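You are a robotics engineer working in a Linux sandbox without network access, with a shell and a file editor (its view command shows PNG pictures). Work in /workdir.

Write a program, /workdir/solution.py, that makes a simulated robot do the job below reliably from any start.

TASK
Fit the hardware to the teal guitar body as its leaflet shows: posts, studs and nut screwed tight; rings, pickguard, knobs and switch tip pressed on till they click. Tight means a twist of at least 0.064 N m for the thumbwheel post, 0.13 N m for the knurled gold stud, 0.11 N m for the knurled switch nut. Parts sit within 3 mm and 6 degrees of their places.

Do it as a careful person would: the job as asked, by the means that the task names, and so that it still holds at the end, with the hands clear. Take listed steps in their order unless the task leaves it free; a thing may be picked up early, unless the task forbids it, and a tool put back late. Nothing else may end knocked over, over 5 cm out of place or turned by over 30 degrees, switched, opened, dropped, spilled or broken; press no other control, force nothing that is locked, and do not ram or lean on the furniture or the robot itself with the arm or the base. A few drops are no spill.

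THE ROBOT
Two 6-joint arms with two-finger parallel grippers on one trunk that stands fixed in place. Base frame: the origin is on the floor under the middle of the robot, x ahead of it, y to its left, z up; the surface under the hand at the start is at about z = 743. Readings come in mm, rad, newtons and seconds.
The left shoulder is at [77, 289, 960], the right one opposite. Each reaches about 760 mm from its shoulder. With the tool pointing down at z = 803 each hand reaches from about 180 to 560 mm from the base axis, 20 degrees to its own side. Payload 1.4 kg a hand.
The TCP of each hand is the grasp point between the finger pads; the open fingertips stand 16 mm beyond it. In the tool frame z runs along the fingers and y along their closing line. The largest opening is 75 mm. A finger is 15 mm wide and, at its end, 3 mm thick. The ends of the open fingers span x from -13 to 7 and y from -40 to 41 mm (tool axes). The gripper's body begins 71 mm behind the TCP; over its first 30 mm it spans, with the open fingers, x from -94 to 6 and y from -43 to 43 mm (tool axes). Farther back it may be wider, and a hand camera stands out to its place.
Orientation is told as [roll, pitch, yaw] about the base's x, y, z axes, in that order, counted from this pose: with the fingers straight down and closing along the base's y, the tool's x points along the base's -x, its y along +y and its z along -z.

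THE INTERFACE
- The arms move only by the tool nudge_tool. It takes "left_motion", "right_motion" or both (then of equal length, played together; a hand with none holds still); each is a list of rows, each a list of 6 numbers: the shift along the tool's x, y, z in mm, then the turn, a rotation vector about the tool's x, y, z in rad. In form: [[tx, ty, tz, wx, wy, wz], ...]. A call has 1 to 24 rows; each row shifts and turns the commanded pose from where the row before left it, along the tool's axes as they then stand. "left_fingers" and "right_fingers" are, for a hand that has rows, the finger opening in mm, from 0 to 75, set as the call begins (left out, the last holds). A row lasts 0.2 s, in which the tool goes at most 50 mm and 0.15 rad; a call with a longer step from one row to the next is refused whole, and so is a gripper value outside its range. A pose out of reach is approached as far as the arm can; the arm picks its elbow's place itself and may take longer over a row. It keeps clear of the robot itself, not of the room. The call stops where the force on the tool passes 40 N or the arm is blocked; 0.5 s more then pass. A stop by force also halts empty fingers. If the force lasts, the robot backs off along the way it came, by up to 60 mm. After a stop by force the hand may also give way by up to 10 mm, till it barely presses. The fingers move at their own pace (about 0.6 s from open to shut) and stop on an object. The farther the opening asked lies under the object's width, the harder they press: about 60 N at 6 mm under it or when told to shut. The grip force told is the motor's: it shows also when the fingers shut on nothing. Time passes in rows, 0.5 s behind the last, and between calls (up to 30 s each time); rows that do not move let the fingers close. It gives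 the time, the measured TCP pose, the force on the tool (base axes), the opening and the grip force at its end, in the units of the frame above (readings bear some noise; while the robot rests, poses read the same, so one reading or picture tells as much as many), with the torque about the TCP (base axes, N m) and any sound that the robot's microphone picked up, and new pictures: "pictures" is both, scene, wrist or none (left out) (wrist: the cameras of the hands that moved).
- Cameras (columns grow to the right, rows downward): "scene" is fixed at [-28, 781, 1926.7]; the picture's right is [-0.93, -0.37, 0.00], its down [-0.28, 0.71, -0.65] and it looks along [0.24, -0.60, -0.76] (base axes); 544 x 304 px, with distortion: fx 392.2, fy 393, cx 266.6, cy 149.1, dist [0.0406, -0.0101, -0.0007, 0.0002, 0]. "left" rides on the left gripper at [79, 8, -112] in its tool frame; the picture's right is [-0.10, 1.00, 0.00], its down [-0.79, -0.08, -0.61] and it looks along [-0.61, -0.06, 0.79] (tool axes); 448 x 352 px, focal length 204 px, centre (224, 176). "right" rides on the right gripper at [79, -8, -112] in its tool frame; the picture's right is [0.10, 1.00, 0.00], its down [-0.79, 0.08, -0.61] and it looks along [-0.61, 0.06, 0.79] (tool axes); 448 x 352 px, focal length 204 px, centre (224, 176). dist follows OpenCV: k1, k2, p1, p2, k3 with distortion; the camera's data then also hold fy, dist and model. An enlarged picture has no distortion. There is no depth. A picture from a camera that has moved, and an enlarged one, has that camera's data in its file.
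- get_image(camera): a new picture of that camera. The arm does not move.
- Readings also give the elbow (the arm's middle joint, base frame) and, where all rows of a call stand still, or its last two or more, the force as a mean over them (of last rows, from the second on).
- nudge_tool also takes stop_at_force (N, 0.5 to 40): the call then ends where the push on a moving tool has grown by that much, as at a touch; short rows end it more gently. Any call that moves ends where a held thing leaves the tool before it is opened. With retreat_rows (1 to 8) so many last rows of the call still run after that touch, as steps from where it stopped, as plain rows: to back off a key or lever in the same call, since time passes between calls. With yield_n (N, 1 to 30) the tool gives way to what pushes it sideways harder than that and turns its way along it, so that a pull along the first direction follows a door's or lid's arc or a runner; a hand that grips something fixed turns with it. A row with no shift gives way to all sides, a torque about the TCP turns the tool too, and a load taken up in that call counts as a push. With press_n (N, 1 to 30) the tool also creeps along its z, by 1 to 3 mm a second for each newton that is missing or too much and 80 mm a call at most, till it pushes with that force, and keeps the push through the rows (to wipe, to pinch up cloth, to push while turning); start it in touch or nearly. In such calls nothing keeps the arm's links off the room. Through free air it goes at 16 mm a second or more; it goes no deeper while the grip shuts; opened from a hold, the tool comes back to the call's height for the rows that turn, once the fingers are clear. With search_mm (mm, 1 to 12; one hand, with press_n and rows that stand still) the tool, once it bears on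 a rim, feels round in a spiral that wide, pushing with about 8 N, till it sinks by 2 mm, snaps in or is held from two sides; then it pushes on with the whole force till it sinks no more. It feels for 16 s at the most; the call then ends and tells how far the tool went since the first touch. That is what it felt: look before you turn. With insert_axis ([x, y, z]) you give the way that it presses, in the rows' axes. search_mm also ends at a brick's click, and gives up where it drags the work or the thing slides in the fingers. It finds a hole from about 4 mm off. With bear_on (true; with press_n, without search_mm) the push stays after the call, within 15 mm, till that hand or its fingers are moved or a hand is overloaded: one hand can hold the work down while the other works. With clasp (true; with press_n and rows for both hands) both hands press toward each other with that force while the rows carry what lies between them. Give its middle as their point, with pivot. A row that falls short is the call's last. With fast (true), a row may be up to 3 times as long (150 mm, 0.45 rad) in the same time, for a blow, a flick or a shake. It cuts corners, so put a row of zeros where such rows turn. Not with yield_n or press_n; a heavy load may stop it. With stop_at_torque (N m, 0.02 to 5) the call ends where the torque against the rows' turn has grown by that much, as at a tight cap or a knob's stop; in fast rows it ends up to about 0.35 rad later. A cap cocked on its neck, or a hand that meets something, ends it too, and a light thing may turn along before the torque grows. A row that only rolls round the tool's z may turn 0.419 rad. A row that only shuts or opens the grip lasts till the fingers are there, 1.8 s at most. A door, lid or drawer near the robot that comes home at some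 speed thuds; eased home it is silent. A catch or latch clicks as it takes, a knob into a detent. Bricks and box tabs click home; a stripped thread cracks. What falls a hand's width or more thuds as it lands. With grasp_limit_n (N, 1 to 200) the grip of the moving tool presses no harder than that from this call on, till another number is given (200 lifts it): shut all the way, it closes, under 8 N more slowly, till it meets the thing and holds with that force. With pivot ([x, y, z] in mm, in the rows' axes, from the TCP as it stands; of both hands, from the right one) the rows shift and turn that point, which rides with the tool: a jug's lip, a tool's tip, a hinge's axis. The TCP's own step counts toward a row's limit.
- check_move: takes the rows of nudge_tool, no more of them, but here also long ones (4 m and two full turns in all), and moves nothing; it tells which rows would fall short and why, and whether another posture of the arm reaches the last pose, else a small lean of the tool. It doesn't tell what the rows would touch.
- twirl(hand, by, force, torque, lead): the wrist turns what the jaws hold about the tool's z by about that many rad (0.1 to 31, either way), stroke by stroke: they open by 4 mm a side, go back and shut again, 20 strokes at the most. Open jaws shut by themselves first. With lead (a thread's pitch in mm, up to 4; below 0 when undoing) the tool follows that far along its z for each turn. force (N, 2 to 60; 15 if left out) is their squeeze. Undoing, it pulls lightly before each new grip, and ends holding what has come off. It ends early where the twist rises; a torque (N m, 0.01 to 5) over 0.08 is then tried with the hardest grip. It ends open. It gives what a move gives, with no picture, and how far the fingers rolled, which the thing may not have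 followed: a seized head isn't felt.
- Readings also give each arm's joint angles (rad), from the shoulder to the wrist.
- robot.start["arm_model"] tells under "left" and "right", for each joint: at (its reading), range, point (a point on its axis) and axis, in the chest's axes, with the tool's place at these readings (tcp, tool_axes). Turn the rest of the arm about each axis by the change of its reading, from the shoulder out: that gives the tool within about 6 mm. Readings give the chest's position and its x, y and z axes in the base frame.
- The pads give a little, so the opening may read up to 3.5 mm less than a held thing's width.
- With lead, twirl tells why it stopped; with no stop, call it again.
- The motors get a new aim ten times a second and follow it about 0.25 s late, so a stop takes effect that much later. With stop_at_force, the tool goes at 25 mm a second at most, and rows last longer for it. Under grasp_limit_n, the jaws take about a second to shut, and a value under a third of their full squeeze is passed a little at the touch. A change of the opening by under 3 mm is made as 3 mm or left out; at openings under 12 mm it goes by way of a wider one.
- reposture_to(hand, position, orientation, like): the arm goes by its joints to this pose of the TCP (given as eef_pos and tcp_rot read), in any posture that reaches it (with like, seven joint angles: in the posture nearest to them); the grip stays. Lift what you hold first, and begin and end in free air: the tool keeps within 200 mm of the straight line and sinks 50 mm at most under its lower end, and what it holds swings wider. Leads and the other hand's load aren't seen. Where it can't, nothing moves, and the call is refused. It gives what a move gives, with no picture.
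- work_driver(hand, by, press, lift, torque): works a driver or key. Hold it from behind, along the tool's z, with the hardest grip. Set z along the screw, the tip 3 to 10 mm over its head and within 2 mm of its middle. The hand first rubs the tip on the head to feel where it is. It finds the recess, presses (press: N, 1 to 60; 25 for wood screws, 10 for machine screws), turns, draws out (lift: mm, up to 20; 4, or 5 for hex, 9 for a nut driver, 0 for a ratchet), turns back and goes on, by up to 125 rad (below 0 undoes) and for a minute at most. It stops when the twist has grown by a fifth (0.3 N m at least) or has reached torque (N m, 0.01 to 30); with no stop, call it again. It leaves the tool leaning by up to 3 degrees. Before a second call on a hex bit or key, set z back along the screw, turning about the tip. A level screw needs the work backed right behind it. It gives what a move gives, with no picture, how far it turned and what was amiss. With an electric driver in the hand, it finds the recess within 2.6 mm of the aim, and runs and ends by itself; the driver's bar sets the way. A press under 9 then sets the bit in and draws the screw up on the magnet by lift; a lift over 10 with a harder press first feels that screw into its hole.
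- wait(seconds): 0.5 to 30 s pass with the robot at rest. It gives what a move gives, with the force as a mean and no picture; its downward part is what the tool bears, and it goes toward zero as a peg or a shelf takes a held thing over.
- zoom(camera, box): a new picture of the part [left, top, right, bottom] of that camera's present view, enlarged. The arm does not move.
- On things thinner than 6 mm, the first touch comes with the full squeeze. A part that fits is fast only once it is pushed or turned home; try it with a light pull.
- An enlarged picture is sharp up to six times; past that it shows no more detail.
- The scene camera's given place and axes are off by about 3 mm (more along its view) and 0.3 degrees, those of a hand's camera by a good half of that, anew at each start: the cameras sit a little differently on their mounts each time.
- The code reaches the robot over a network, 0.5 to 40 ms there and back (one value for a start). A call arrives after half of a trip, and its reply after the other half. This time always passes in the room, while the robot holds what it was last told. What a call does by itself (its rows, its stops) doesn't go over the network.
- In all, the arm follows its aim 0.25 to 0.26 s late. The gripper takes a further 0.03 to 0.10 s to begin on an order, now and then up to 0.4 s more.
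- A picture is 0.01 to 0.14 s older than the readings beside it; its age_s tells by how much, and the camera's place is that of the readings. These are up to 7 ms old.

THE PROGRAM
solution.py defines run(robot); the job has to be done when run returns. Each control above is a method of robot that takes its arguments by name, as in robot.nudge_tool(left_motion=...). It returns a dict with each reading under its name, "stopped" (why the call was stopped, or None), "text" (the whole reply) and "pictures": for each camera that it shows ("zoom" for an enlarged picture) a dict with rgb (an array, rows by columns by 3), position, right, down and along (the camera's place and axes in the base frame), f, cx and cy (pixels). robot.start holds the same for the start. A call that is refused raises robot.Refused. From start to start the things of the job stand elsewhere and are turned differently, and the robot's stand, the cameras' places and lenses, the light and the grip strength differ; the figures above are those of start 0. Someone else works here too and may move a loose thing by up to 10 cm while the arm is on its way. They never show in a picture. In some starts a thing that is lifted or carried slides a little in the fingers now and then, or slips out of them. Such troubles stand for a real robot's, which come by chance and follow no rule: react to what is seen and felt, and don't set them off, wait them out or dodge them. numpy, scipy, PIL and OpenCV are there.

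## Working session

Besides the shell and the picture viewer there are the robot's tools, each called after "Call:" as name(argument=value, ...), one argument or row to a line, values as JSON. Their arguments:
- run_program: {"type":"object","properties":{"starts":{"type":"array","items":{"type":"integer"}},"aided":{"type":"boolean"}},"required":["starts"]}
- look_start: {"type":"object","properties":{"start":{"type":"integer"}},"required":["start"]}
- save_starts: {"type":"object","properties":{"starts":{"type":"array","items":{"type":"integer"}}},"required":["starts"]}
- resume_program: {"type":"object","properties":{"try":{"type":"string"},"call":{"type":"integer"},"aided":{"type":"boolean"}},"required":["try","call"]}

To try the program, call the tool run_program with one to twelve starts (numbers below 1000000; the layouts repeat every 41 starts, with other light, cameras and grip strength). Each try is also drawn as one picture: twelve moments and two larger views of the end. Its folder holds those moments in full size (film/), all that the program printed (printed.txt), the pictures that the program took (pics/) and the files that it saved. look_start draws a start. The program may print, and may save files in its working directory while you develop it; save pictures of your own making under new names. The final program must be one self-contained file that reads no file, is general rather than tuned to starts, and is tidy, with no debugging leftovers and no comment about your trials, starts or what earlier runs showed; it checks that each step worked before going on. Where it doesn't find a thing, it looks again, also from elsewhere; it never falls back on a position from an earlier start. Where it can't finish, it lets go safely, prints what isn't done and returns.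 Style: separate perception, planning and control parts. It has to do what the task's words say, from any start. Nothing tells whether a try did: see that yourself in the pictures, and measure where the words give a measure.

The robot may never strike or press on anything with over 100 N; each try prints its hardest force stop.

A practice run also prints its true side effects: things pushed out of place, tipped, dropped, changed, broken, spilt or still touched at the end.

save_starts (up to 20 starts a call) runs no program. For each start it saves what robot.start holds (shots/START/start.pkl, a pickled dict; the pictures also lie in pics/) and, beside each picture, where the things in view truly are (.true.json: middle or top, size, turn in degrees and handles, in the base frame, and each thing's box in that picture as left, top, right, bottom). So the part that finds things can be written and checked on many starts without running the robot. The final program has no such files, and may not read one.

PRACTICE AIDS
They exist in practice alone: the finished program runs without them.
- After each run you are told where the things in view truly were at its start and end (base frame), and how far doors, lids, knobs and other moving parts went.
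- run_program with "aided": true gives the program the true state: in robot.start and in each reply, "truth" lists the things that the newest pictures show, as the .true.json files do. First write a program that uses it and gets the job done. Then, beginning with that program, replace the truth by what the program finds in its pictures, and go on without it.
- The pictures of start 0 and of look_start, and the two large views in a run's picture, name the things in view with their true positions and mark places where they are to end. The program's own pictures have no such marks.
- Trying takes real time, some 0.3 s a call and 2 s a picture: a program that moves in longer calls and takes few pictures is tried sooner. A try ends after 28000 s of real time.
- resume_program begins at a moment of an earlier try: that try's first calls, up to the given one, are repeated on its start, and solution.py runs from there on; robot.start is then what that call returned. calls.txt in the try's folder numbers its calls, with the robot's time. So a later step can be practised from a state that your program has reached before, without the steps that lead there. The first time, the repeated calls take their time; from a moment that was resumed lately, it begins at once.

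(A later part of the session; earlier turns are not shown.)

```bash
cd /workdir && cat src/60_arm.py src/70_survey.py
```

```text
# =====================================================================================================
# CONTROL 1: one arm with soft, sticky joints, and its camera
# =====================================================================================================

STIFFNESS = np.array([80, 80, 80, 10, 10, 10]) * 1e3     # N mm / rad
LAG = np.array([(-4.3, -10, -10, -7, -7.5, -7.5),        # rad by which a motor trails its aim, either way
                (4.3, 7.5, 7, 7, 7.5, 7.5)]) * 1e-3
PLAY = np.array([2.7, 1.2, 0.8, 1.0, 1.4, 0.5]) * 1e-3   # rad by which a link trails its motor
SCATTER = np.array([1.8, 4, 5, 4, 2.5, 2.5]) * 1e-3      # rad by which a joint that moves misses its mark
SHOULDER, ROLL = np.eye(6)[[1, 5]]
ROW_LIMITS = np.array([49, 0.148])                       # mm and rad
VIEW = np.array([448, 352])


class Stopped(Trouble):
    """The robot ended a motion early."""


def fewest_joints(jacobian, error):
    """Turns that undo an error with as few joints as will do, since each that moves adds its own scatter."""
    options = []
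    for used in (np.arange(1, 64)[:, None] >> np.arange(6)) & 1:
        part = jacobian * used
        step = np.linalg.solve(part.T @ part + 20 * np.eye(6), part.T @ error)
        options.append((16 * length(part @ step - error) ** 2 + length(part * SCATTER) ** 2, step))
    return min(options, key=lambda option: option[0])[1]


class Arm:
    def __init__(self, robot, side):
        self.robot, self.side, self.sign = robot, side, 1 if side == "left" else -1
        self.base = np.array([60.0, 300.0 * self.sign, 959.9])
        self.mount, self.f = camera_mount(self.sign), robot.start["pictures"][side]["f"]
        self.errors = np.zeros(12)
        self.motors, self.slack = None, np.zeros(6)
        self.trim = np.zeros((2, 6))    # by which the motors are found to trail more than usual
        self.sounds = []
        self.held, self.grip, self.width = None, None, 0.0    # the part in the fingers, its pose and width there
        self.absorb(robot.start)
        self.aim, self.adrift = self.motors.copy(), True

    # ---- readings

    def absorb(self, reply):
        def read(name):
            return np.array(reply[f"{self.side}_{name}"], float)

        q, sign = read("joint angles"), self.sign
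        motors = np.array([-sign * q[0], q[1], q[3], q[4], sign * (q[5] - np.pi / 2), sign * q[6]])
        roll, pitch, yaw = read("tcp_rot")
        by_pose = backward(self.base, shift(read("eef_pos")) @ turn(Z * yaw) @ turn(Y * pitch) @ turn(X * roll) @ DOWN)
        if np.abs(by_pose - motors).max() < 0.008:
            motors = (motors + by_pose) / 2
        if self.motors is not None:
            self.slack = np.clip(self.slack - (motors - self.motors), -PLAY, PLAY)
        self.motors, self.opening, self.moment = motors, float(read("opening")), read("moment")
        self.force = read("mean force" if f"{self.side}_mean force" in reply else "contact_force")
        self.sounds += [str(value) for name, value in reply.items() if "sound" in name or "heard" in name]
        return reply

    @property
    def links(self):
        return self.motors + self.slack

    @property
    def angles(self):
        return self.links + self.errors[:6] + self.errors[6:12] * (self.links - USUAL_ANGLES)

    @property
    def tool(self):
        return forward(self.base, self.angles)

    @property
    def clicked(self):
        return any("snap" in sound or "click" in sound for sound in self.sounds)

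    @property
    def empty(self):
        return self.opening < 0.6 * self.width - 1.6

    def as_read(self, angles):
        return USUAL_ANGLES + (angles - self.errors[:6] - USUAL_ANGLES) / (1 + self.errors[6:12])

    # ---- pictures

    @property
    def screens(self):
        return hand_solids(self.tool, self.opening)

    def finder(self, tool=None):
        """A blank picture with the whole view's geometry."""
        return Picture(np.zeros((*VIEW[::-1], 0)), self.f, VIEW / 2, (self.tool if tool is None else tool) @ self.mount)

    def picture(self, middle=VIEW / 2, zoom=1.0):
        half = VIEW / zoom / 2
        middle = np.clip(middle, half, VIEW - half)
        if zoom > 1.05:
            shot = self.robot.zoom(camera=self.side, box=np.r_[middle - half, middle + half].tolist())["pictures"]["zoom"]
        else:
            shot = self.robot.get_image(camera=self.side)["pictures"][self.side]
        return Picture(shot["rgb"], shot["f"], (shot["cx"], shot["cy"]), self.tool @ self.mount, self.screens)

    def picture_of(self, points, margin):
        """The closest picture that shows the points with so many mm around them."""
        finder = self.finder()
        pixels = np.clip(finder.project(points), 0, VIEW)
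        extent = np.ptp(pixels, axis=0) + 2 * margin * self.f / max(np.median(finder.depth(points)), 50)
        return self.picture((pixels.min(0) + pixels.max(0)) / 2, np.clip((VIEW / extent).min(), 1, 6))

    def panorama(self, zoom=4):
        """The half of the view that the hand leaves free, pieced together from enlarged pictures."""
        tiles = [self.picture(VIEW * (column + 0.5, row + 0.5) / zoom, zoom * 0.99)
                 for row in range((zoom + 1) // 2) for column in range(zoom)]
        return pieced_together(self.picture(), tiles)

    # ---- motion

    def synchronise(self):
        """Give the robot an absolute aim, since rows only ever move it by differences."""
        pose = forward(self.base, self.aim)
        orientation = Rotation.from_matrix((pose @ DOWN)[:3, :3]).as_euler("xyz").tolist()
        try:
            reply = self.robot.reposture_to(hand=self.side, position=origin(pose).tolist(), orientation=orientation)
        except self.robot.Refused:
            return
        self.adrift = bool(self.absorb(reply)["stopped"])

    def rows(self, aims):
        poses = forward(self.base, np.vstack([self.aim, aims]))
        steps = np.linalg.inv(poses[:-1]) @ poses[1:]
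        return np.c_[steps[:, :3, 3], Rotation.from_matrix(steps[:, :3, :3]).as_rotvec()]

    def play(self, aims, opening=None, **options):
        """Send aims for the motors, a fifth of a second each."""
        aims = np.clip(aims, RANGES[:, 0] + 0.004, RANGES[:, 1] - 0.004)
        longest = ROW_LIMITS * (3 if options.get("fast") else 1)
        while (sizes := np.linalg.norm(self.rows(aims).reshape(-1, 2, 3), axis=2) / longest).max() > 1:
            aims = np.vstack([np.linspace(a, b, int(size) + 2)[1:] for a, b, size in zip([self.aim, *aims], aims, sizes.max(1))])
        if opening is not None:
            options[f"{self.side}_fingers"] = float(np.clip(opening, 0, 75))
        for part in np.array_split(aims, -(-len(aims) // 24)):
            reply = self.absorb(self.robot.nudge_tool(**{f"{self.side}_motion": self.rows(part).tolist()}, **options))
            self.aim = part[-1]
            failure = reply["stopped"] or next((name for name in reply if "out of reach" in name), None)
            if failure:
                self.aim, self.adrift = self.motors.copy(), True
                if not reply["stopped"]:
                    self.synchronise()
                raise Stopped(f"the {self.side} arm: {failure}")

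    def lead_at(self, angles):
        """How far below or above the links the aims must lie to move them; the shoulder's share grows with its load."""
        out = length((origin(joint_frames(self.base, angles)[4]) - self.base)[:2])
        return LAG * (1 + SHOULDER * np.interp(out, (280, 420, 490), (0, 0.6, 1.1))) + np.outer([-1, 1], PLAY) + self.trim

    def learn(self, ways, wanted):
        """Take note of how far the joints that were led down (-1) or up (1) fell short."""
        short = np.clip(wanted - self.links, LAG[0], LAG[1])
        self.trim = np.clip(self.trim + 0.25 * short * (ways == [[-1], [1]]), 0.8 * LAG[0], -0.8 * LAG[0])

    def follow(self, path, opening=None, rest=1, free=True, fingers_first=False, **options):
        """Move through true joint angles, with aims that lead by as much as friction and play take up."""
        path = self.as_read(np.asarray(path))
        limits, lead, aims = self.lead_at(path[-1]), self.aim - self.links, []
        for angles, step in zip(path, np.diff(np.vstack([self.links, path]), axis=0)):
            lead = np.clip(np.clip(lead, *limits) + step * np.ptp(limits, axis=0) / 0.001, *limits)
            aims.append(angles + lead)
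        self.play([self.aim] * fingers_first + aims + aims[-1:] * rest, opening, **options)
        if free and rest:
            self.learn(np.select(lead == limits, (-1, 1), 0), path[-1])

    def step(self, turns, free=True, rows=1, **options):
        """Turn some joints a little, while the aims of the others rest in the middle of their friction."""
        limits, wanted, before = self.lead_at(self.motors), self.links + turns, self.motors
        aim = wanted + np.select([turns < 0, turns > 0], limits, limits.mean(0) - self.slack)
        self.play(np.linspace(aim - turns, aim, rows + 1)[1:], **options)
        if free:
            self.learn(np.sign(turns), wanted + np.sign(turns) * SCATTER * (np.abs(self.motors - before) < 0.0008))

    def relax(self, rows=1, **options):
        """Bring all aims to where the joints neither push nor move."""
        self.play(np.linspace(self.aim, self.motors + self.lead_at(self.motors).mean(0), rows + 1)[1:], **options)

    def miss(self, pose, point):
        """The shift of a point on the tool, and the turn, that are still lacking to a pose."""
        return np.r_[apply(pose, point) - apply(self.tool, point), rotvec(pose @ inverse(self.tool))]

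    def settle(self, pose, point, weights, tries=8):
        """Close in on a pose till the weighted miss is under 1."""
        for _ in range(tries):
            error = weights @ self.miss(pose, point)
            say('   settle', _, self.miss(pose, point) * [1, 1, 1, 57, 57, 57], length(error))  #D
            if length(error) < 1:
                break
            self.step(fewest_joints(weights @ jacobian_at(self.base, self.angles, apply(self.tool, point)), error))

    def through(self, poses):
        path = backward(self.base, np.array(poses))
        if leeway(self.as_read(path)).min() < -0.02:
            raise Trouble(f"a pose is out of the {self.side} arm's reach")
        return path

    def line(self, start, end, speed):
        """Angles along a straight line that is eased in and out; speed is in mm a row."""
        span = max(length(origin(end) - origin(start)), 150 * length(rotvec(end @ inverse(start))))
        return self.through([blend(start, end, share) for share in eased(span / speed)])

    def glide(self, pose, speed=12.0, **options):
        self.follow(self.line(self.tool, pose, speed), **options)

    def push(self, pose, point, force):
        """Aim so far beyond a pose that the joints' springs press a point of the tool down with a force (N)."""
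        angles = self.through(pose)
        give = -force * jacobian_at(self.base, angles, apply(pose, point))[2] / STIFFNESS
        aim = self.as_read(angles) + give + np.clip(give, *self.lead_at(angles))
        self.play(np.vstack([np.linspace(self.aim, aim, 7)[1:], aim, aim]))
# =====================================================================================================
# CONTROL 2: moving about the bench, and looking it over
# =====================================================================================================

class Robot:
    """Both arms and the bench. One arm works at a time, while the other is parked."""

    def __init__(self, robot):
        self.arms = self.left, self.right = [Arm(robot, side) for side in ("left", "right")]
        self.bench = None

    def nearest(self, place):
        return min(self.arms, key=lambda arm: length(place - arm.base))

    def travel(self, arm, goal, opening=None):
        for other in self.arms:
            if other is not arm:
                self.park(other)
        self.move(arm, goal, opening)

    def park(self, arm):
        beside_body = -310 if self.bench is None else np.clip(self.bench.body[1, 3] - 260, -480, -310)
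        pose = hand_pose([270, 450 if arm is self.left else beside_body, 980])
        if length(origin(arm.tool) - origin(pose)) > 30:
            self.move(arm, pose)

    def move(self, arm, goal, opening=None):
        if arm.adrift:
            arm.synchronise()
        relief = Relief(np.full(GRID_SIZE, BODY_LEVEL)) if self.bench is None else self.bench.relief(arm.held)
        load = np.zeros((0, 3)) if arm.held is None else apply(arm.grip, arm.held.kind.shape.corners)
        widest = max(arm.opening, opening or 0)
        arm.follow(route(arm, goal, relief, load, widest, 30 if arm.held is None else 22), opening, rest=2)
        arm.synchronise()


class Surveyor:
    """Finds the body, the errors of the arms and the parts."""

    CALIBRATION_VIEWS = [(0, 0, 290, 0, 0.1), (40, 40, 190, -1.4, 0), (-40, -50, 190, -0.7, 0.4),
                         (-40, 40, 180, 0, -0.2), (30, -30, 250, 0.7, 0.4), (0, 30, 190, 1.4, 0)]

    def __init__(self, robot):
        self.robot = robot
        self.views = {arm: [] for arm in robot.arms}

    def note_view(self, arm, sighting, picture):
        self.views[arm].append((arm.links, inverse(sighting.pose) @ picture.camera))
        body, errors = fit_arms(self.views)
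        for each in errors:
            each.errors = errors[each]
        return body

    def first_sight(self):
        for arm, eye in ((self.robot.right, (250, -170, 1110)), (self.robot.left, (250, 60, 1110)),
                         (self.robot.right, (350, -220, 1130))):
            self.robot.travel(arm, viewpoint(arm, np.array(eye), 0, 0.05))
            picture = arm.picture()
            sighting = find_body(picture)
            if sighting.support > 0.55:
                return self.note_view(arm, sighting, picture)
        raise Trouble("the guitar body is not to be seen")

    def calibrate(self):
        for arm in self.robot.arms:
            arm.mount = fit_mount(arm.picture_of(apply(arm.tool, fingers_shape(75).edges[:, :3]), 6), arm.mount, arm.opening)
        body = self.first_sight()
        for arm, along in ((self.robot.right, -20), (self.robot.left, -130)):
            for x, y, distance, roll, tilt in self.CALIBRATION_VIEWS:
                middle = apply(body, [along + x, y, 0])
                yaw = np.arctan2(*(middle - arm.base)[1::-1]) + roll
                eye = apply(hand_pose(middle, yaw, tilt), distance * VIEWING_LINE)
                self.robot.travel(arm, viewpoint(arm, eye, yaw, tilt))
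                picture = arm.picture((VIEW[0] / 2, 0), 1.3)
                sighting = match_body(body, picture, 40)
                if sighting.support < 0.55:
                    sighting = find_body(picture)
                say(arm.side, 'cal', sighting.support, origin(sighting.pose) - origin(body))  #D
                if sighting.support > 0.55:
                    body = self.note_view(arm, sighting, picture)
            if len(self.views[arm]) < 3:
                raise Trouble(f"the {arm.side} camera does not see the body")
        self.robot.bench = Bench(body)

    def overview(self, relief=None):
        """Pictures of the table on both sides of the body."""
        robot, bench = self.robot, self.robot.bench
        x, y = bench.body[:2, 3]
        pictures = []
        for arm, *eye, yaw, tilt in [(robot.left, x, y + 230, 1.5, 0.1), (robot.left, x - 20, y + 420, 0, 0.25),
                                     (robot.left, x, y + 600, -1.5, 0.1), (robot.left, 200, y + 420, 0, 0),
                                     (robot.right, x, y - 130, -1.5, 0.1), (robot.right, x - 20, y - 300, 0, 0.25),
                                     (robot.right, 200, y - 300, 0, 0)]:
            robot.travel(arm, viewpoint(arm, np.r_[eye, bench.table + 350], yaw, tilt, relief), 75)
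            pictures.append(arm.panorama())
            keep('survey', pictures[-1], G=bench.body, side=arm.side)  #D
        return pictures

    def look_over(self):
        pictures = self.overview()
        self.robot.bench.take_stock(pictures)
        self.robot.bench.chart(pictures)

    def face(self, place, distance, roll=0.0):
        """Bring the nearer camera to where it has a place well in view; return its arm."""
        arm = self.robot.nearest(place)
        self.robot.travel(arm, facing(arm, place, distance, roll, self.robot.bench.relief()), 75)
        return arm

    def look_at_body(self):
        bench = self.robot.bench
        picture = self.face(apply(bench.body, -30 * X), 330).picture()
        sighting = match_body(bench.body, picture, 40)
        if sighting.support < 0.45:
            sighting = find_body(picture)
        say('body again', sighting.support, six(inverse(bench.body) @ sighting.pose))  #D
        if sighting.support > 0.45:
            bench.move_body(upright(sighting.pose))

    def check_on(self, part):
        """See whether a part is still where it was; if it is not, look for it."""
        if part.pose is not None:
            with suppress(Trouble):
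                return sight_part(self.face(part.middle, 230), self.robot.bench, part, 18, least=0.55)
            self.robot.bench.doubts.append((part.kind, part.middle))
        self.look_for(part)

    def look_for(self, part):
        """Find a part again: first round the place where it was, from several sides, then all over the bench."""
        bench, pictures = self.robot.bench, []
        place, part.pose = None if part.pose is None else np.r_[part.middle[:2], bench.table], None
        for distance, roll, least in () if place is None else ((330, 0, 0.7), (400, 1.3, 0.65), (400, -1.3, 0.6)):
            with suppress(Trouble):
                pictures.append(self.face(place, distance, roll).panorama())
                keep('again', pictures[-1], G=bench.body)  #D
                bench.take_stock(pictures, least, on_body=True)
            if part.pose is not None:
                return
        pictures += self.overview(bench.relief())
        for each in bench.parts:
            if each.seat is None and not each.fast:
                each.pose = None
        bench.take_stock(pictures, on_body=True)
        if part.pose is None:
            raise Trouble(f"a {part.kind.name} is nowhere to be seen")
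```

```bash
cd /workdir && cat src/80_skills.py src/90_job.py
```

```text
# =====================================================================================================
# CONTROL 3: taking, placing, pressing and screwing
# =====================================================================================================

WRIST_DRAG = 0.2     # N m that the wrist's friction may add to the torque that it tells
PRESSES = (16, 23, 29, 33)
RUB_RADIUS, RUB_TURNS = 3.5, 3


class Hand:
    """What one arm can do with one part."""

    def __init__(self, robot, arm, part):
        self.robot, self.arm, self.bench, self.part, self.kind = robot, arm, robot.bench, part, part.kind

    # ---- taking and letting go

    def depth(self, grasp):
        """How far the fingers reach below the part's top in a grasp."""
        pose = self.part.pose
        return apply(pose, self.kind.shape.corners)[:, 2].max() - apply(pose @ grasp, FINGERTIP)[:, 2].min()

    def above(self, grasp, height):
        return within_reach(self.arm, self.part.pose @ grasp, height)

    def rise(self, height, speed=8, **options):
        self.arm.glide(within_reach(self.arm, self.arm.tool, height), speed, **options)

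    def approach(self, grasp, width):
        """Look at the part from over a grasp, with the fingers out of the way if there is room for that."""
        pose = self.above(grasp, self.depth(grasp) + 36)
        roomy = self.bench.relief(self.part).clearance(apply(pose, finger_points(75)), 24) > 0
        self.robot.travel(self.arm, pose, 75 if roomy else width + 2 * PICK_GAP)
        sight_part(self.arm, self.bench, self.part, 18)

    def straddle(self, grasp, opening):
        """Lower the open fingers round the part."""
        arm = self.arm
        for height, tolerances in ((self.depth(grasp) + 6, (2, 2, 4)), (0, (1.3, 1.3, 0.8))):
            weights = np.diag(1 / np.r_[tolerances, 0.04, 0.04, 0.03 if self.kind.folds else 0.1])
            arm.glide(self.above(grasp, height + 1), 7, opening=opening if height else None)
            for _ in range(3):
                arm.settle(self.above(grasp, height), PAD, weights, 5)
                sight_part(arm, self.bench, self.part, 5)
                say(' take', height, arm.miss(self.above(grasp, height), PAD)[:3], arm.force)  #D
                miss = length(weights @ arm.miss(self.above(grasp, height), PAD))
                if miss < 1.4:
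                    break
            if miss > 4:
                raise Trouble(f"the fingers do not get round the {self.kind.name}")

    def check_grip(self, width):
        say(' closed', self.arm.opening, width, self.arm.force)  #D
        self.arm.width = width
        if self.arm.empty or self.arm.opening > width + 4:
            raise Lost(f"the fingers missed the {self.kind.name}")

    def take(self, grasp, width):
        arm = self.arm
        thin = self.depth(grasp) < 4
        self.part.misses.append(grasp)
        self.straddle(inverse(self.part.pose) @ self.above(grasp, 2 * thin), width + 2 * PICK_GAP)
        if thin:
            arm.push(self.above(grasp, 0), PAD, 4)
        arm.play([arm.aim], 0)
        self.check_grip(width)
        self.part.misses.clear()
        arm.held, arm.grip = self.part, inverse(arm.tool) @ self.part.pose
        arm.grip = shift(-Y * apply(arm.grip @ grasp, PAD)[1]) @ arm.grip
        self.rise(16, 5)
        sight_grip(arm, 1.0)

    def let_go(self):
        arm = self.arm
        self.part.pose, arm.held = arm.tool @ arm.grip, None
        gap = finger_room(shift(Z) @ arm.tool, arm.width, self.bench.beside(self.part))
        arm.relax()
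        self.rise(35, opening=arm.width + 2 * max(gap, RELEASE_GAP), fingers_first=True)

    def fall(self):
        """How the held part's foot shifts, per rad, when the shoulder alone lowers it."""
        arm = self.arm
        return jacobian_at(arm.base, arm.angles, origin(arm.tool @ arm.grip))[:3] @ SHOULDER

    def lower(self, depth):
        self.arm.step(SHOULDER * depth / -self.fall()[2], False, 4)

    def put_down(self, target):
        arm = self.arm
        target = handiest(arm, target, self.bench.relief(self.part), PICK_GAP)
        self.robot.travel(arm, within_reach(arm, target @ inverse(arm.grip), 20))
        sight_grip(arm, 1.0)
        arm.glide(within_reach(arm, target @ inverse(arm.grip), 7), 6)
        self.lower(17)
        say(' down', six(inverse(target) @ arm.tool @ arm.grip), (arm.aim - arm.links) * 1e3, arm.lead_at(arm.motors)[1] * 1e3)  #D
        self.let_go()
        sight_part(arm, self.bench, self.part, 10)

    def draw_nearer(self):
        """Slide a part that cannot be gripped where it lies along the table, with the shut fingertips behind it."""
        arm, part = self.arm, self.part
        self.approach(best_drag(self.bench, arm, part)[0], 0)
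        start, way = best_drag(self.bench, arm, part)
        self.robot.travel(arm, self.above(start, self.depth(start) + 14))
        sight_part(arm, self.bench, part, 8)
        arm.glide(self.above(start, 0), 5, opening=0, fingers_first=True)
        low = self.above(start, -4)
        arm.follow(np.vstack([arm.line(arm.tool, low, 3), arm.line(low, shift(way) @ low, 5)]), free=False)
        keep('drag', arm.picture_of(apply(part.pose, self.kind.shape.corners), 40), kind=self.kind.name, pose=shift(way * .7) @ part.pose)  #D
        part.pose = shift(0.7 * way) @ part.pose
        self.rise(40)

    # ---- fitting; a seat is the fitted part's pose in the body's frame

    def look(self, seat, loose=1.0):
        """The part's pose in its seat's frame."""
        arm, bench, part = self.arm, self.bench, self.part
        if arm.held is None:
            picture = sight_part(arm, bench, part, 5 * loose)
        else:
            picture = sight_grip(arm, min(loose / 2, 1), bench.around(part, origin(arm.tool)))
        sight_body(arm, bench, origin(seat), loose, [picture], part.solids)
        say(' at', six(inverse(bench.body @ seat) @ part.pose), 'F', arm.force, 'open', arm.opening)  #D
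        return inverse(bench.body @ seat) @ part.pose

    def over(self, seat, height):
        """The tool's pose with the held part so high over its seat."""
        return self.bench.body @ seat @ shift(Z * height) @ inverse(self.arm.grip)

    def bring(self, seat):
        """Carry the part over its seat; return the seat, turned as suits the hand."""
        body = self.bench.body
        seat = inverse(body) @ handiest(self.arm, body @ seat, self.bench.relief(self.part), RELEASE_GAP)
        self.robot.travel(self.arm, within_reach(self.arm, self.over(seat, self.kind.entries[0]), 12))
        self.look(seat, 4)
        return seat

    def aim(self, seat, level, height=2.6):
        """Hold the part so high over a level that the shoulder alone would lower it onto its seat's axis there."""
        arm, kind = self.arm, self.kind
        tolerance = 0.35 if kind in HUMBUCKERS else 1.5 if level > 20 else 0.5
        drift = self.fall() / -self.fall()[2]
        weights = np.diag([1 / tolerance, 1 / tolerance, 1.4 / height, 40, 40, 0.8 * kind.shape.radius / tolerance if kind.folds else 4])
        weights[:2, 2] = drift[:2] / tolerance
        for _ in range(3):
            pose = shift(-drift * height) @ self.over(seat, level)
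            if length(weights @ arm.miss(pose, origin(arm.grip))) < 1.25:
                break
            arm.settle(pose, origin(arm.grip), weights, 6)
            if self.look(seat)[2, 3] < level - 1.8:
                break

    def rub(self, seat, level):
        """Lead the held part round in a spiral while it bears lightly on a level, for it to drop in."""
        shares = np.linspace(0, 1, 23)[1:]
        radii = RUB_RADIUS * np.interp(shares, (0, 0.8, 1), (0.2, 1, 0.1))
        spiral = [shift(apply(turn(Z * 2 * np.pi * RUB_TURNS * share), X * radius)) for share, radius in zip(shares, radii)]
        self.arm.follow(self.arm.through(spiral @ self.over(seat, level - 2.5)), free=False)

    def is_past(self, seat, level):
        place = origin(self.look(seat))
        return place[2] < level - 1.8 and length(place[:2]) < 5

    def enter(self, seat, level):
        """Lower the held part past a level over its seat at which it meets the body."""
        arm = self.arm
        for _ in range(5):
            arm.glide(self.over(seat, level + 3.5), 5)
            self.look(seat)
            self.aim(seat, level)
            self.lower(arm.tool[2, 3] - self.over(seat, level - 6)[2, 3])
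            for rubs in range(3):
                if rubs:
                    self.rub(seat, level)
                if self.is_past(seat, level):
                    return
                say(' MISSED')  #D
            self.rise(5, 3)
        raise Trouble(f"the {self.kind.name} does not go in")

    def press(self, seat, force):
        """Push the held part down and ease off again; tell how high over its seat it is then."""
        arm = self.arm
        height = (inverse(self.bench.body @ seat) @ arm.tool @ arm.grip)[2, 3]
        with suppress(Stopped):
            arm.push(self.over(seat, height), origin(arm.grip), force)
        say(' pressed', force, arm.force, arm.sounds, six(inverse(self.bench.body @ seat) @ arm.tool @ arm.grip))  #D
        arm.relax(4)
        return self.look(seat)[2, 3]

    def insert(self, seat):
        """Lead the held part down to where it rests in its seat; one that clicks is pressed home."""
        arm, kind = self.arm, self.kind
        arm.sounds.clear()
        for level in kind.entries:
            self.enter(seat, level)
        arm.glide(self.over(seat, kind.rest), 4, free=False)
        self.look(seat)
        if not any(self.press(seat, force) < kind.rest + 2.5 for force in (4, 7, 10)) and not arm.clicked:
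            raise Trouble(f"the {kind.name} sticks on its way down")
        for force in PRESSES:
            if kind.clicks and not arm.clicked:
                self.press(seat, force)
        if kind.clicks and not arm.clicked:
            raise Trouble(f"the {kind.name} does not click")

    # ---- screwing

    def stroke(self, sweep, start, end, sink=0.0, pace=0.14, **options):
        """Turn the hand about the part's axis, from one yaw to another."""
        shares = np.linspace(0, 1, int(abs(end - start) / pace) + 2)[1:]
        self.arm.follow(self.arm.through([sweep.pose(start + share * (end - start), -share * sink) for share in shares]), **options)

    def holds_against(self, sweep, torque):
        """Twist the gripped part a little farther; tell whether it stands the torque."""
        for yaw in sweep.yaw - np.arange(1, 11) * 0.025:
            self.stroke(sweep, yaw, yaw, rest=0, free=False)
            say('  twist', (self.arm.aim - self.arm.motors)[5] * 1e3, sweep.yaw, self.arm.moment, self.arm.force)  #D
            if self.arm.moment[2] > torque:
                return True
        return False

    def screw(self, seat, sweep):
        """Turn the part, which stands loose in its thread, stroke by stroke till a fresh grip cannot turn it."""
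        arm, part, torque = self.arm, self.part, self.kind.torque + WRIST_DRAG
        weights = np.diag([0.6, 0.6, 0.8, 20, 20, 15])
        grasp = inverse(part.pose) @ sweep.pose(sweep.first)
        self.robot.travel(arm, self.above(grasp, self.depth(grasp) + 6), sweep.opening + 10)
        for rise, loose in ((self.kind.rest + 9, 4), (1, 1), (0, 1)):
            self.look(seat, loose)
            arm.glide(sweep.pose(sweep.first, rise), 6, opening=sweep.opening)
            arm.settle(sweep.pose(sweep.first, rise), PAD, weights, 5)
        turned, seen = 0.0, 0.0
        while turned < 70:
            try:
                self.stroke(sweep, sweep.first, sweep.last, 0.8, opening=0, fingers_first=True, rest=0, free=False,
                            stop_at_torque=torque)
            except Stopped:
                say('  stopped', turned, sweep.yaw, sweep.first, sweep.last)  #D
                self.check_grip(sweep.width)
                if sweep.first - sweep.yaw < 0.35 and self.holds_against(sweep, torque):
                    arm.grip = inverse(arm.tool) @ self.bench.body @ seat
                    return self.let_go()
            self.check_grip(sweep.width)
            turned += max(sweep.first - sweep.yaw, 0.3)
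            say(' stroke', turned, sweep.first, sweep.last, sweep.opening, arm.moment, arm.force, arm.opening)  #D
            self.stroke(sweep, sweep.yaw, sweep.first, pace=0.28, opening=sweep.opening, fingers_first=True, fast=True)
            if turned > seen + 4:
                seen = turned
                self.look(seat)
            arm.settle(sweep.pose(sweep.first), PAD, weights, 4)
        raise Trouble(f"the {self.kind.name} does not get tight")
# =====================================================================================================
# THE JOB: the leaflet's steps, each checked and, if need be, tried again
# =====================================================================================================

ATTEMPTS = 8


def lies_on(upper, lower):
    """Whether a loose part rests on another."""
    if upper is lower or upper.pose is None or upper.seat is not None or upper.middle[2] < lower.middle[2] - 2:
        return False
    outlines = [cv2.convexHull(np.float32(apply(part.pose, part.kind.shape.corners)[:, :2])) for part in (upper, lower)]
    return cv2.intersectConvexConvex(*outlines)[0] > 25 and (lean(upper.pose) > lean(lower.pose) + 0.1
                                                             or upper.middle[2] > lower.middle[2] + 2)


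class Fitter:
    def __init__(self, robot):
        self.robot = Robot(robot)
        self.surveyor = Surveyor(self.robot)
        self.done, self.in_hand = 0, None

    @property
    def bench(self):
        return self.robot.bench

    def work(self):
        self.surveyor.calibrate()
        self.surveyor.look_over()
        for kind, seat in STEPS:
            self.do_step(kind, seat)
            self.done += 1

    def do_step(self, kind, seat):
        failures = {part: 0 for part in self.bench.parts if part.kind is kind and part.seat is None}
        for _ in range(ATTEMPTS):
            part = min(failures, key=lambda each: self.reluctance(each, seat) + 1000 * (failures[each] // 3))
            try:
                return self.fit_part(part, seat)
            except Trouble as trouble:
                print(f"Trying again: {trouble}.")
                say('TROUBLE', trouble, [(f.name, f.lineno) for f in __import__('traceback').extract_tb(trouble.__traceback__)][1:])  #D
                failures[part] += 1
                self.recover()
        raise Trouble(f"a {kind.name} could not be fitted")

    def reluctance(self, part, seat):
        """Of parts that are alike, the one that is in the seat already comes first, then one that lies free and near."""
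        if part.pose is None:
            return 900
        distance = length(part.middle - origin(self.bench.body @ seat))
        return -np.inf if distance < 25 else distance + 400 * any(lies_on(other, part) for other in self.bench.parts)

    def in_seat(self, part, seat, height):
        """Whether a part is on its seat's axis, upright, and not higher over it than it should be."""
        offset = inverse(self.bench.body @ seat) @ part.pose
        askew = abs(wrap(heading(offset), 2 * np.pi / part.kind.folds)) if part.kind.folds else 0
        return length(offset[:2, 3]) < 2.5 and -3 < offset[2, 3] < height + 2.5 and lean(offset) < 0.1 and askew < 0.09

    def fit_part(self, part, seat):
        kind, bench, self.in_hand = part.kind, self.bench, part
        if part.pose is None:
            self.surveyor.look_for(part)
        if length(part.middle - origin(bench.body @ seat)) < 25:
            Hand(self.robot, self.surveyor.face(part.middle, 230), part).look(seat, 4)
        if not part.fast and (kind.clicks or not self.in_seat(part, seat, kind.rest)):
            hand = self.fetch(part, seat)
            turned = hand.bring(seat)
            try:
                hand.insert(turned)
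            finally:
                part.fast = kind.clicks and hand.arm.clicked
            hand.let_go()
            hand.look(turned, 3)
        if kind.torque and self.in_seat(part, seat, kind.rest + 2 * part.fast):
            sweep = best_sweep(self.robot.arms, bench, part, seat)
            hand, part.fast = Hand(self.robot, sweep.arm, part), True
            say('sweep', sweep.arm.side, sweep.tilt, sweep.first - sweep.last)  #D
            hand.screw(seat, sweep)
            hand.look(seat, 3)
        if not self.in_seat(part, seat, 0):
            raise Trouble(f"the {kind.name} is not seated")
        bench.record_fitted(part, seat)

    def fetch(self, part, seat):
        """Get a part into a hand that can fit it or, with no seat given, only out of the way."""
        for other in self.bench.parts:
            if seat is not None and lies_on(other, part):
                self.fetch(other, None)
        for _ in range(7):
            move = self.approach(part, seat)
            if move is None:
                Hand(self.robot, self.robot.nearest(part.middle), part).draw_nearer()
                self.surveyor.look_for(part)
                continue
            hand = Hand(self.robot, move.arm, part)
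            hand.take(move.grasp, move.width)
            if not move.last:
                hand.put_down(move.target)
            if move.last or seat is None:
                return hand
        raise Trouble(f"the {part.kind.name} does not get to its place")

    def approach(self, part, seat):
        """Plan a part's next move and go there, till what is seen from close by bears the plan out."""
        self.in_hand, before = part, None
        for _ in range(3):
            move = next_move(self.bench, self.robot.arms, part, None if seat is None else self.bench.body @ seat)
            if move is None or (before is not None and move.like(before)):
                break
            Hand(self.robot, move.arm, part).approach(move.grasp)
            before = move
        return move

    def free_hands(self):
        """Put down or let go of whatever is held, and lift the hands clear."""
        for arm in self.robot.arms:
            hand = arm.held and Hand(self.robot, arm, arm.held)
            if hand and not hand.part.fast and not arm.empty:
                with suppress(Trouble):
                    arm.relax(3)
                    hand.rise(35, 5)
                    hand.put_down(spare_place(self.bench, arm))
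            with suppress(Trouble):
                if arm.held:
                    hand.let_go()
                elif arm.tool[2, 3] < BODY_LEVEL + 60:
                    arm.relax(3, opening=arm.opening + 8)
                    arm.glide(within_reach(arm, arm.tool, 40), 8)

    def recover(self):
        self.free_hands()
        with suppress(Trouble):
            self.surveyor.look_at_body()
            self.surveyor.check_on(self.in_hand)

    def stand_clear(self):
        self.free_hands()
        for arm in self.robot.arms:
            with suppress(Trouble):
                self.robot.park(arm)


def run(robot):
    fitter = Fitter(robot)
    try:
        fitter.work()
        print("All the hardware is fitted.")
    except Trouble as trouble:
        print(f"Stopping: {trouble}.")
        print("Not done:", ", ".join(kind.name for kind, _ in STEPS[fitter.done:]))
    fitter.stand_clear()
```

```bash
cd /workdir && cat src/40_bench.py src/45_closeup.py; cat dev/head.txt dev/steps.py dev/ed.py dev/m.sh dev/p.sh; cat solution.py
```

```text
# =====================================================================================================
# PERCEPTION 4: what lies where on the bench, and how high things stand there
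# =====================================================================================================

CELL, GRID_CORNER, GRID_SIZE = 2.0, np.array([-60.0, -860.0]), np.array([500, 880])
GRID = GRID_CORNER + CELL * np.dstack(np.meshgrid(*map(np.arange, GRID_SIZE), indexing="ij"))
RACK_HEIGHT, CLUTTER_HEIGHT, TALL = 13.5, 28.0, 600.0
RACK_GAP, RACK_BASE = oblong(50, 90), 6.0     # between the two ribs on which the pickguard lies
STAND_SLOPE = 2.0     # the leaflets' stands, behind the body and to its left, lean back
MAT = oblong(470, 340, x=-38)
TRUNK_FRONT, TRUNK_TOP = 105.0, 930.0


def cells(points):
    index = np.clip(np.rint((points[..., :2] - GRID_CORNER) / CELL), 0, GRID_SIZE - 1).astype(np.int32)
    return index[..., 0], index[..., 1]


def disc(radius):
    return cv2.getStructuringElement(cv2.MORPH_ELLIPSE, (2 * round(radius / CELL) + 1,) * 2)


def laid_on(pose, outline):
    return apply(pose, np.c_[outline, np.zeros(len(outline))])


def footprint(outline):
    return cv2.fillPoly(np.zeros(GRID_SIZE, np.uint8), [np.stack(cells(outline)[::-1], 1)], 1) > 0


def grown(mask, radius):
    return cv2.distanceTransform(np.uint8(~mask), cv2.DIST_L2, 5) * CELL <= radius


def shrunk(mask, radius):
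    return ~grown(~mask, radius)


class Relief:
    """Heights on the grid."""

    def __init__(self, heights, solids=()):
        heights = np.float32(heights).copy()
        for solid in solids:
            corners = np.stack(cells(solid.corners)[::-1], 1)
            low, high = corners.min(0), corners.max(0) + 1
            window = heights[low[1]:high[1], low[0]:high[0]]
            top = cv2.fillConvexPoly(np.zeros_like(window), cv2.convexHull(corners - low), solid.corners[:, 2].max())
            np.maximum(window, top, out=window)
        self.maps = {0: heights}

    def widened(self, margin):
        if margin not in self.maps:
            self.maps[margin] = cv2.dilate(self.maps[0], disc(margin))
        return self.maps[margin]

    def clearance(self, points, margin):
        """How high a set of points is over everything within a margin of them."""
        return (points[..., 2] - self.widened(margin)[cells(points)]).min(-1)


class Part:
    """One piece of hardware. It has no pose while it is not known where it is, and a seat once it is fitted."""

    def __init__(self, kind, pose=None):
        self.kind, self.pose, self.seat = kind, pose, None
        self.fast = False    # clicked on or in its thread: not to be pulled at
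        self.misses = []     # the grasps that have failed on it as it lies

    @property
    def middle(self):
        return apply(self.pose, self.kind.shape.middle)

    @property
    def solids(self):
        return [] if self.pose is None else self.kind.shape.placed(self.pose)


def overlap(a, b):
    """Whether two parts or finds cannot both be where they seem to be."""
    small, large = sorted((a, b), key=lambda thing: thing.kind.shape.radius)
    if large.kind is RING and small.kind.shape.radius < 25:
        return False
    outline = cv2.convexHull(np.float32(apply(large.pose, large.kind.shape.corners)[:, :2]))[:, 0]
    return inside(outline, small.middle) > -2


def assign(parts, finds, least):
    """Give parts the poses of the finds that suit them best, taken all together."""
    places = []
    for find in sorted(finds, key=lambda f: -f.merit - 0.003 * f.kind.shape.radius):
        place = next((place for place in places if overlap(place[0], find)), None)
        if place is None:
            places.append([find])
        elif find.kind.shape.radius > 0.6 * place[0].kind.shape.radius:
            place.append(find)
    options = [[[find for find in place if find.kind is part.kind] for place in places] for part in parts]
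    scores = np.array([[sum(w * find.merit for w, find in zip((1, 0.1), fitting)) for fitting in row] for row in options])
    for row, column in zip(*linear_sum_assignment(np.maximum(scores.reshape(len(parts), -1), least), maximize=True)):
        if scores[row, column] > least:
            parts[row].pose = options[row][column][0].pose
            say('  assigned', parts[row].kind.name, scores[row, column], parts[row].middle, lean(parts[row].pose))  #D


class Bench:
    """All that is known of the workplace."""

    def __init__(self, body):
        self.body, self.table = body, body[2, 3] - BODY_HEIGHT
        self.parts = [Part(kind) for kind, _ in STEPS]
        self.doubts = []    # kinds, and places where they were thought to be and then not seen
        self.green, self.covered = np.zeros((2, *GRID_SIZE), bool)
        self.ground = np.full(GRID_SIZE, self.table + CLUTTER_HEIGHT)
        self.guitar = Shape().add(BODY, np.eye(4))

    @property
    def missing(self):
        return [part for part in self.parts if part.pose is None]

    def solids(self, without=None):
        return [solid for part in self.parts if part is not without for solid in part.solids]

    def around(self, part, place, radius=70):
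        """The solids near a place, other than a part's own."""
        solids = self.solids(part) + BODY.placed(self.body) + [BODY_SLAB.moved(self.body)]
        return [solid for solid in solids if length(solid.middle - place) < radius + solid.radius]

    def beside(self, part):
        """The solids near a part that rise above its foot."""
        foot = apply(part.pose, part.kind.shape.corners)[:, 2].min()
        return [s for s in self.around(part, part.middle, part.kind.shape.radius + 12) if s.corners[:, 2].max() > foot + 2.5]

    def body_top(self):
        return footprint(laid_on(self.body, body_rim()))

    def move_body(self, pose):
        self.body = pose
        for part in self.parts:
            if part.seat is not None:
                part.pose = pose @ part.seat

    def record_fitted(self, part, seat):
        """A part that is fast becomes a landmark on the body; one with some play only hides what is behind it."""
        part.seat, part.pose = seat, self.body @ seat
        if part.kind.torque or part.kind.clicks:
            self.guitar.add(part.kind.shape, seat)
        else:
            self.guitar.solids += part.kind.shape.placed(seat)

    def take_stock(self, pictures, least=0.5, on_body=False):
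        """Look for the missing parts: first standing as they should, then lying any way."""
        top = self.body_top()
        areas = [(self.table, ~top & (GRID[..., 0] > 150) & (GRID[..., 0] < 830))] + [(self.body[2, 3], top)] * on_body
        finds = []
        for toppled, enough in ((False, 0.72), (True, least)):
            kinds = list(dict.fromkeys(part.kind for part in self.missing))
            if not kinds:
                return
            for picture, (level, area) in product(pictures, areas):
                for find in search(kinds, picture, level, lambda points, area=area: area[cells(points)], self.solids(), toppled):
                    find.merit -= 0.08 * sum(kind is find.kind and length(place - find.middle) < 15 for kind, place in self.doubts)
                    finds.append(find)
            assign(self.missing, [find for find in finds if self.is_news(find)], enough)

    def is_news(self, find):
        """Whether a find is more than another view of a part that is known."""
        return not any(overlap(find, part) or (part.seat is not None and length(find.middle - part.middle) < 20)
                       for part in self.parts if part.pose is not None)

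    def chart(self, pictures):
        """Work out the heights of everything but the guitar and its parts, from where the table is not bare."""
        points = np.dstack([GRID, np.full(GRID_SIZE, self.table)])
        for picture in pictures:
            pixels = np.clip(picture.project(points), -1e4, 1e4) / 4
            seen = picture.shows(points) & (sample(picture.clear, pixels) > 0.5)
            green = sample(np.float32(Palette(picture)(picture.pyramid[2])[..., GREEN]), pixels) > 0.3
            self.green |= seen & green
            self.covered |= seen & ~green & (sample(picture.clear_of(self.solids()), pixels) > 0.5)
        mat = footprint(laid_on(self.body, MAT))
        bare = grown(shrunk(self.green, 4), 4) | mat
        tall = grown(shrunk(~bare, 48), 64) & ~bare
        near, far = cells(np.array([[150, 0], [340, 0]]))[0]
        table_begins = near + (~tall[near:far]).argmax(0)
        before_table = (np.arange(GRID_SIZE[0])[:, None] < table_begins) & (~tall[near:far]).any(0)
        things = grown(shrunk(self.covered & ~bare & ~tall, 3), 3)
        _, labels, boxes, _ = cv2.connectedComponentsWithStats(np.uint8(grown(things, 10)))
        heights = np.where(boxes[:, 2:4].max(1) * CELL > 160, RACK_HEIGHT, CLUTTER_HEIGHT)[labels]
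        set_back = GRID[..., 0] - np.maximum.accumulate(np.where(tall, -TALL, GRID[..., 0]))
        leaning = np.where(GRID[..., 1] > self.body[1, 3] - 250, np.minimum(CLUTTER_HEIGHT + STAND_SLOPE * set_back, TALL), TALL)
        self.ground = self.table + np.select([before_table, tall, things], [0, leaning, heights], 0)

    def relief(self, without=None):
        heights = self.ground.copy()
        if without is not None and without.kind is PICKGUARD:
            gap = footprint(laid_on(without.pose, RACK_GAP))
            heights[gap] = np.minimum(heights[gap], self.table + RACK_BASE)
        heights[self.body_top()] = self.body[2, 3]
        heights = np.maximum(heights, np.where(GRID[..., 0] < TRUNK_FRONT, TRUNK_TOP, 0))
        return Relief(heights, BODY.placed(self.body) + self.solids(without))

    def free_spots(self, part):
        """Places, some way apart, on the table or the body's top where a part can be put down with room round it."""
        heights = self.relief(part).widened(0)
        top = self.body_top() & ~footprint(laid_on(self.body, oblong(330, 96, x=5)))
        flat = (self.green & (heights < self.table + 0.5)) | (shrunk(top, 4) & (heights < self.body[2, 3] + 0.5))
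        room = cv2.distanceTransform(np.uint8(flat), cv2.DIST_L2, 5) * CELL - part.kind.shape.radius
        room = np.where((GRID[..., 0] < 620) & (np.abs(GRID[..., 1]) < 620), np.minimum(room, 30), 0)
        spots = []
        while room.max() > 6:
            cell = np.unravel_index(room.argmax(), room.shape)
            spots.append(np.r_[GRID[cell], heights[cell]])
            cv2.circle(room, (int(cell[1]), int(cell[0])), int(55 / CELL), 0, -1)
        return spots
# =====================================================================================================
# PERCEPTION 5: close looks with a hand's camera
# =====================================================================================================

def sight_part(arm, bench, part, reach, least=0.45):
    """Look at a loose part that may be reach (mm) from where it is thought to be; return the picture."""
    kind, far = part.kind, reach > 6
    picture = arm.picture_of(apply(part.pose, kind.shape.corners), reach + 8)
    screens = bench.around(part, part.middle)
    guesses = variations(kind, part.pose, (0.06,) * far)
    find = locate(kind, guesses, picture, Palette(picture), reach, (4, 0.05) if far else (1.5, 0.03), screens)
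    say('  part', reach, 'sup', find.support, 'hue', find.hue, 'merit', find.merit, 'moved', find.middle - part.middle, 'lean', lean(find.pose), 'foot', find.pose[2, 3] - bench.table)  #D
    keep('part', picture, kind=kind.name, pose=find.pose, guess=part.pose, tool=arm.tool, reach=reach)  #D
    if find.merit < least:
        raise Lost(f"the {kind.name} is not where it was")
    part.pose = settled(kind, find.pose)
    return picture


def settled(kind, pose):
    """A pose that leans by no more than the pictures can tell, set upright."""
    middle = apply(pose, kind.shape.middle)
    return turn_about(middle, swing(pose[:3, 2], Z)) @ pose if lean(pose) * kind.shape.radius < 1.0 else pose


def sight_grip(arm, loose=0.5, screens=()):
    """Measure how the held part sits in the fingers, where it may have slid or turned; return the picture."""
    kind, tool = arm.held.kind, arm.tool
    if arm.empty:
        raise Lost(f"the {kind.name} has slipped out of the fingers")
    picture = arm.picture_of(apply(tool @ arm.grip, kind.shape.corners), 7)
    axes = np.kron(np.eye(2), tool[:3, :3])
    prior = axes @ np.diag((loose * np.array([1, 0.6, 1, 0.015, 0.05, 0.015])) ** -2) @ axes.T
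    per_mm = picture.f / 145
    reaches = [round(reach * per_mm) for reach in (3, 1.6, 0.9) if reach < 2 * loose] + [4, 3]
    sighting = fit(kind.shape, tool @ arm.grip, [picture], screens, prior, reaches)
    if sighting.support < 0.75:
        turns = [Y * angle for angle in np.arange(-4, 5) * 0.12] + [Z * angle for angle in (-0.36, -0.24, -0.12, 0.12, 0.24, 0.36)]
        guesses = [tool @ turn_about(PAD, vector) @ arm.grip for vector in turns]
        slid = locate(kind, guesses, picture, Palette(picture), 9, prior * (loose / 4) ** 2, screens, 3)
        slid = fit(kind.shape, slid.pose, [picture], screens, prior, reaches)
        say('  slid?', sighting.support, slid.support)  #D
        if slid.support > sighting.support + 0.08:
            sighting = slid
    say('  grip', 'sup', sighting.support, 'change', six(inverse(arm.grip) @ inverse(tool) @ sighting.pose), 'y', apply(inverse(tool) @ sighting.pose, kind.shape.middle))  #D
    keep('grip', picture, kind=kind.name, pose=sighting.pose, guess=tool @ arm.grip, tool=tool)  #D
    if sighting.support < 0.25:
        raise Trouble(f"it is not clear how the {kind.name} sits in the fingers")
    arm.grip, arm.held.pose = inverse(tool) @ sighting.pose, sighting.pose
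    return picture


def sight_body(arm, bench, place, loose, close=(), screens=()):
    """Measure the body's pose round a place on it."""
    picture = arm.picture_of(apply(bench.body, [place]), 75)
    guess = bench.body
    if loose > 2:
        guess = EdgeField(picture, 150 / picture.f).slide(bench.guitar, guess, screens, 3 * loose)[1]
    level = turn_about(apply(guess, place), swing(guess[:3, 2], Z)) @ guess
    sighting = fit(bench.guitar, guess, [picture], screens, (loose, (0.006, 0.006, 0.02)), (9, 5, 3), level, place)
    if close:
        sighting = fit(bench.guitar, sighting.pose, [picture, *close], screens, (loose, (0.006, 0.006, 0.02)), (3,), level, place)
    say('  body', 'sup', sighting.support, 'moved', apply(sighting.pose, place) - apply(bench.body, place), np.degrees(rotvec(sighting.pose @ inverse(level))), 'sd', sighting.spread[:3])  #D
    keep('body', picture, pose=sighting.pose, guess=guess, tool=arm.tool)  #D
    if sighting.support < 0.35:
        raise Trouble("the body is not where it was")
    bench.move_body(sighting.pose)
import sys; sys.path.insert(0,'/workdir/dev')
from spy import *
import traceback
def run(robot):
    robot=Spy(robot)
    try: work(robot)
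    except Exception: say("".join(l for l in traceback.format_exc().splitlines(1) if not l.startswith("    ")))
    finally: robot.done()
from spy import *
def steps(F,I):
    for i in I:
        kind,seat=STEPS[i];say('=====',i,kind.name)
        try: F.do_step(kind,seat)
        except Trouble as e: say('FAILED',e)
        except Exception:
            import traceback;say('CRASH',''.join(l for l in traceback.format_exc().splitlines(1) if not l.startswith('    ')));F.free_hands()
        checkpoint(F,'done %d'%i)
def begin(robot):
    F=Fitter(robot);F.surveyor.calibrate();F.surveyor.look_over();checkpoint(F,'surveyed');say('missing',[p.kind.name for p in F.bench.missing]);return F
ST=int(os.getcwd().split('start')[-1]) if 'start' in os.getcwd() else None
def twist_test(F,i,n=16):
    kind,seat=STEPS[i];part=next(p for p in F.bench.parts if p.seat is not None and np.allclose(p.seat,seat))
    sw=best_sweep(F.robot.arms,F.bench,part,seat);arm=sw.arm;h=Hand(F.robot,arm,part);W=np.diag([0.6, 0.6, 0.8, 20, 20, 15])
    F.robot.travel(arm,sw.pose(sw.first,30),sw.opening+10)
    for rise,loose in ((15,4),(1,1),(0,1)):
        h.look(seat,loose);arm.glide(sw.pose(sw.first,rise),6,opening=sw.opening);arm.settle(sw.pose(sw.first,rise),PAD,W,5)
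    arm.play([arm.aim],0)
    def tr():
        arm.picture();return min(truth(kind.name.split()[-1]),key=lambda t:length(np.array(t[0])-part.middle))
    say('TW0',tr(),arm.moment,arm.force)
    for yaw in sw.yaw-np.arange(1,n)*0.025:
        h.stroke(sw,yaw,yaw,rest=0,free=False)
        say('TW',(arm.aim-arm.motors)*1e3,np.degrees(sw.yaw),int(arm.moment[2]*1000),arm.force,tr(),arm.sounds)
    arm.grip=inverse(arm.tool)@part.pose;h.let_go();say('TWend',tr())
import glob
def sub(f,*pairs):
    p=glob.glob(f'/workdir/src/{f}*')[0] if '/' not in f else f;s=open(p).read()
    for a,b in zip(pairs[::2],pairs[1::2]):
        if isinstance(a,tuple):
            i=s.index(a[0]);j=s.index(a[1],i+1) if a[1] else len(s);s=s[:i]+b+s[j:]
        else:
            assert s.count(a)==1,(s.count(a),a);s=s.replace(a,b)
    open(p,'w').write(s)
#!/bin/bash
# m.sh run include-regex [from] [to] [width]
cat /workdir/runs/$1/notes.txt | awk -v a=${3:-0} -v b=${4:-99999} '{n=substr($1,2)+0; if(substr($1,1,1)=="[")m=n; if(m>=a&&m<=b)print}' | grep -E "$2" | sed -E 's/ +/ /g; s/\[ /[/g; s/([0-9]\.[0-9])[0-9]/\1/g; s/\.0\b//g' | cut -c1-${5:-150}
#!/bin/bash
# p.sh run regex from to width (line numbers of printed.txt)
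awk -v a=${3:-0} -v b=${4:-999999} 'NR>=a&&NR<=b{print NR" "$0}' /workdir/runs/$1/printed.txt | grep -E "$2" | sed -E 's/ +/ /g; s/\[ /[/g; s/([0-9]\.[0-9])[0-9]/\1/g; s/\.0\b//g'"; s/[(']//g; s/\),//g" | cut -c1-${5:-150}
import sys; sys.path.insert(0,'/workdir/dev')
from spy import *
import traceback
def run(robot):
    robot=Spy(robot)
    try: work(robot)
    except Exception: say("".join(l for l in traceback.format_exc().splitlines(1) if not l.startswith("    ")))
    finally: robot.done()
from steps import *
def work(robot):
    F=restore(robot,'029_start16',315);robot.n=347;arm=F.robot.right;b=F.bench
    D=[d for d in load('/workdir/runs/029_start16/pics.pkl') if d['n'] in (348,349)]
    part=min([p for p in b.parts if p.kind is RING],key=lambda p:length(p.middle-[411,-313,744]))
    arm.absorb(robot.start);arm.aim=arm.motors.copy();arm.synchronise()
    arm.held=part;arm.width=46.1;arm.grip=inverse(D[0]['tool'])@D[0]['pose'];b.move_body(D[1]['pose']);part.pose=D[0]['pose']
    h=Hand(F.robot,arm,part);seat=STEPS[9][1]
    if abs(heading(inverse(b.body@seat)@part.pose))>1: seat=seat@turn(Z*np.pi)
    level=11.3;rng=np.random.default_rng(1)
    for k in range(27):
        R,deep,turns=[(2.0,3,3),(3.5,3,3),(2.0,1.5,3)][k%3]
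        arm.glide(h.over(seat,level+3.5),4);h.look(seat);a=rng.uniform(0,6.28)
        arm.settle(shift(np.cos(a),np.sin(a),0)@h.over(seat,level+1.5),origin(arm.grip),np.diag([1.4,1.4,1,40,40,70]),4)
        h.lower(arm.tool[2,3]-h.over(seat,level-4)[2,3],origin(arm.grip));p0=h.look(seat)
        if p0[2,3]<level-1.8: say('RES direct');continue
        s=np.linspace(0,1,23)[1:];r=R*np.minimum(s*1.3,(1.02-s)*5).clip(0,1)
        arm.follow(backward(arm.base,np.array([shift(q*np.cos(t),q*np.sin(t),0)@h.over(seat,level-deep) for q,t in zip(r,s*turns*2*np.pi)])),free=False)
        p1=h.look(seat);say('RES',R,deep,six(p0)[[0,1,2,5]],'->',six(p1)[[0,1,2,5]],arm.force)
```

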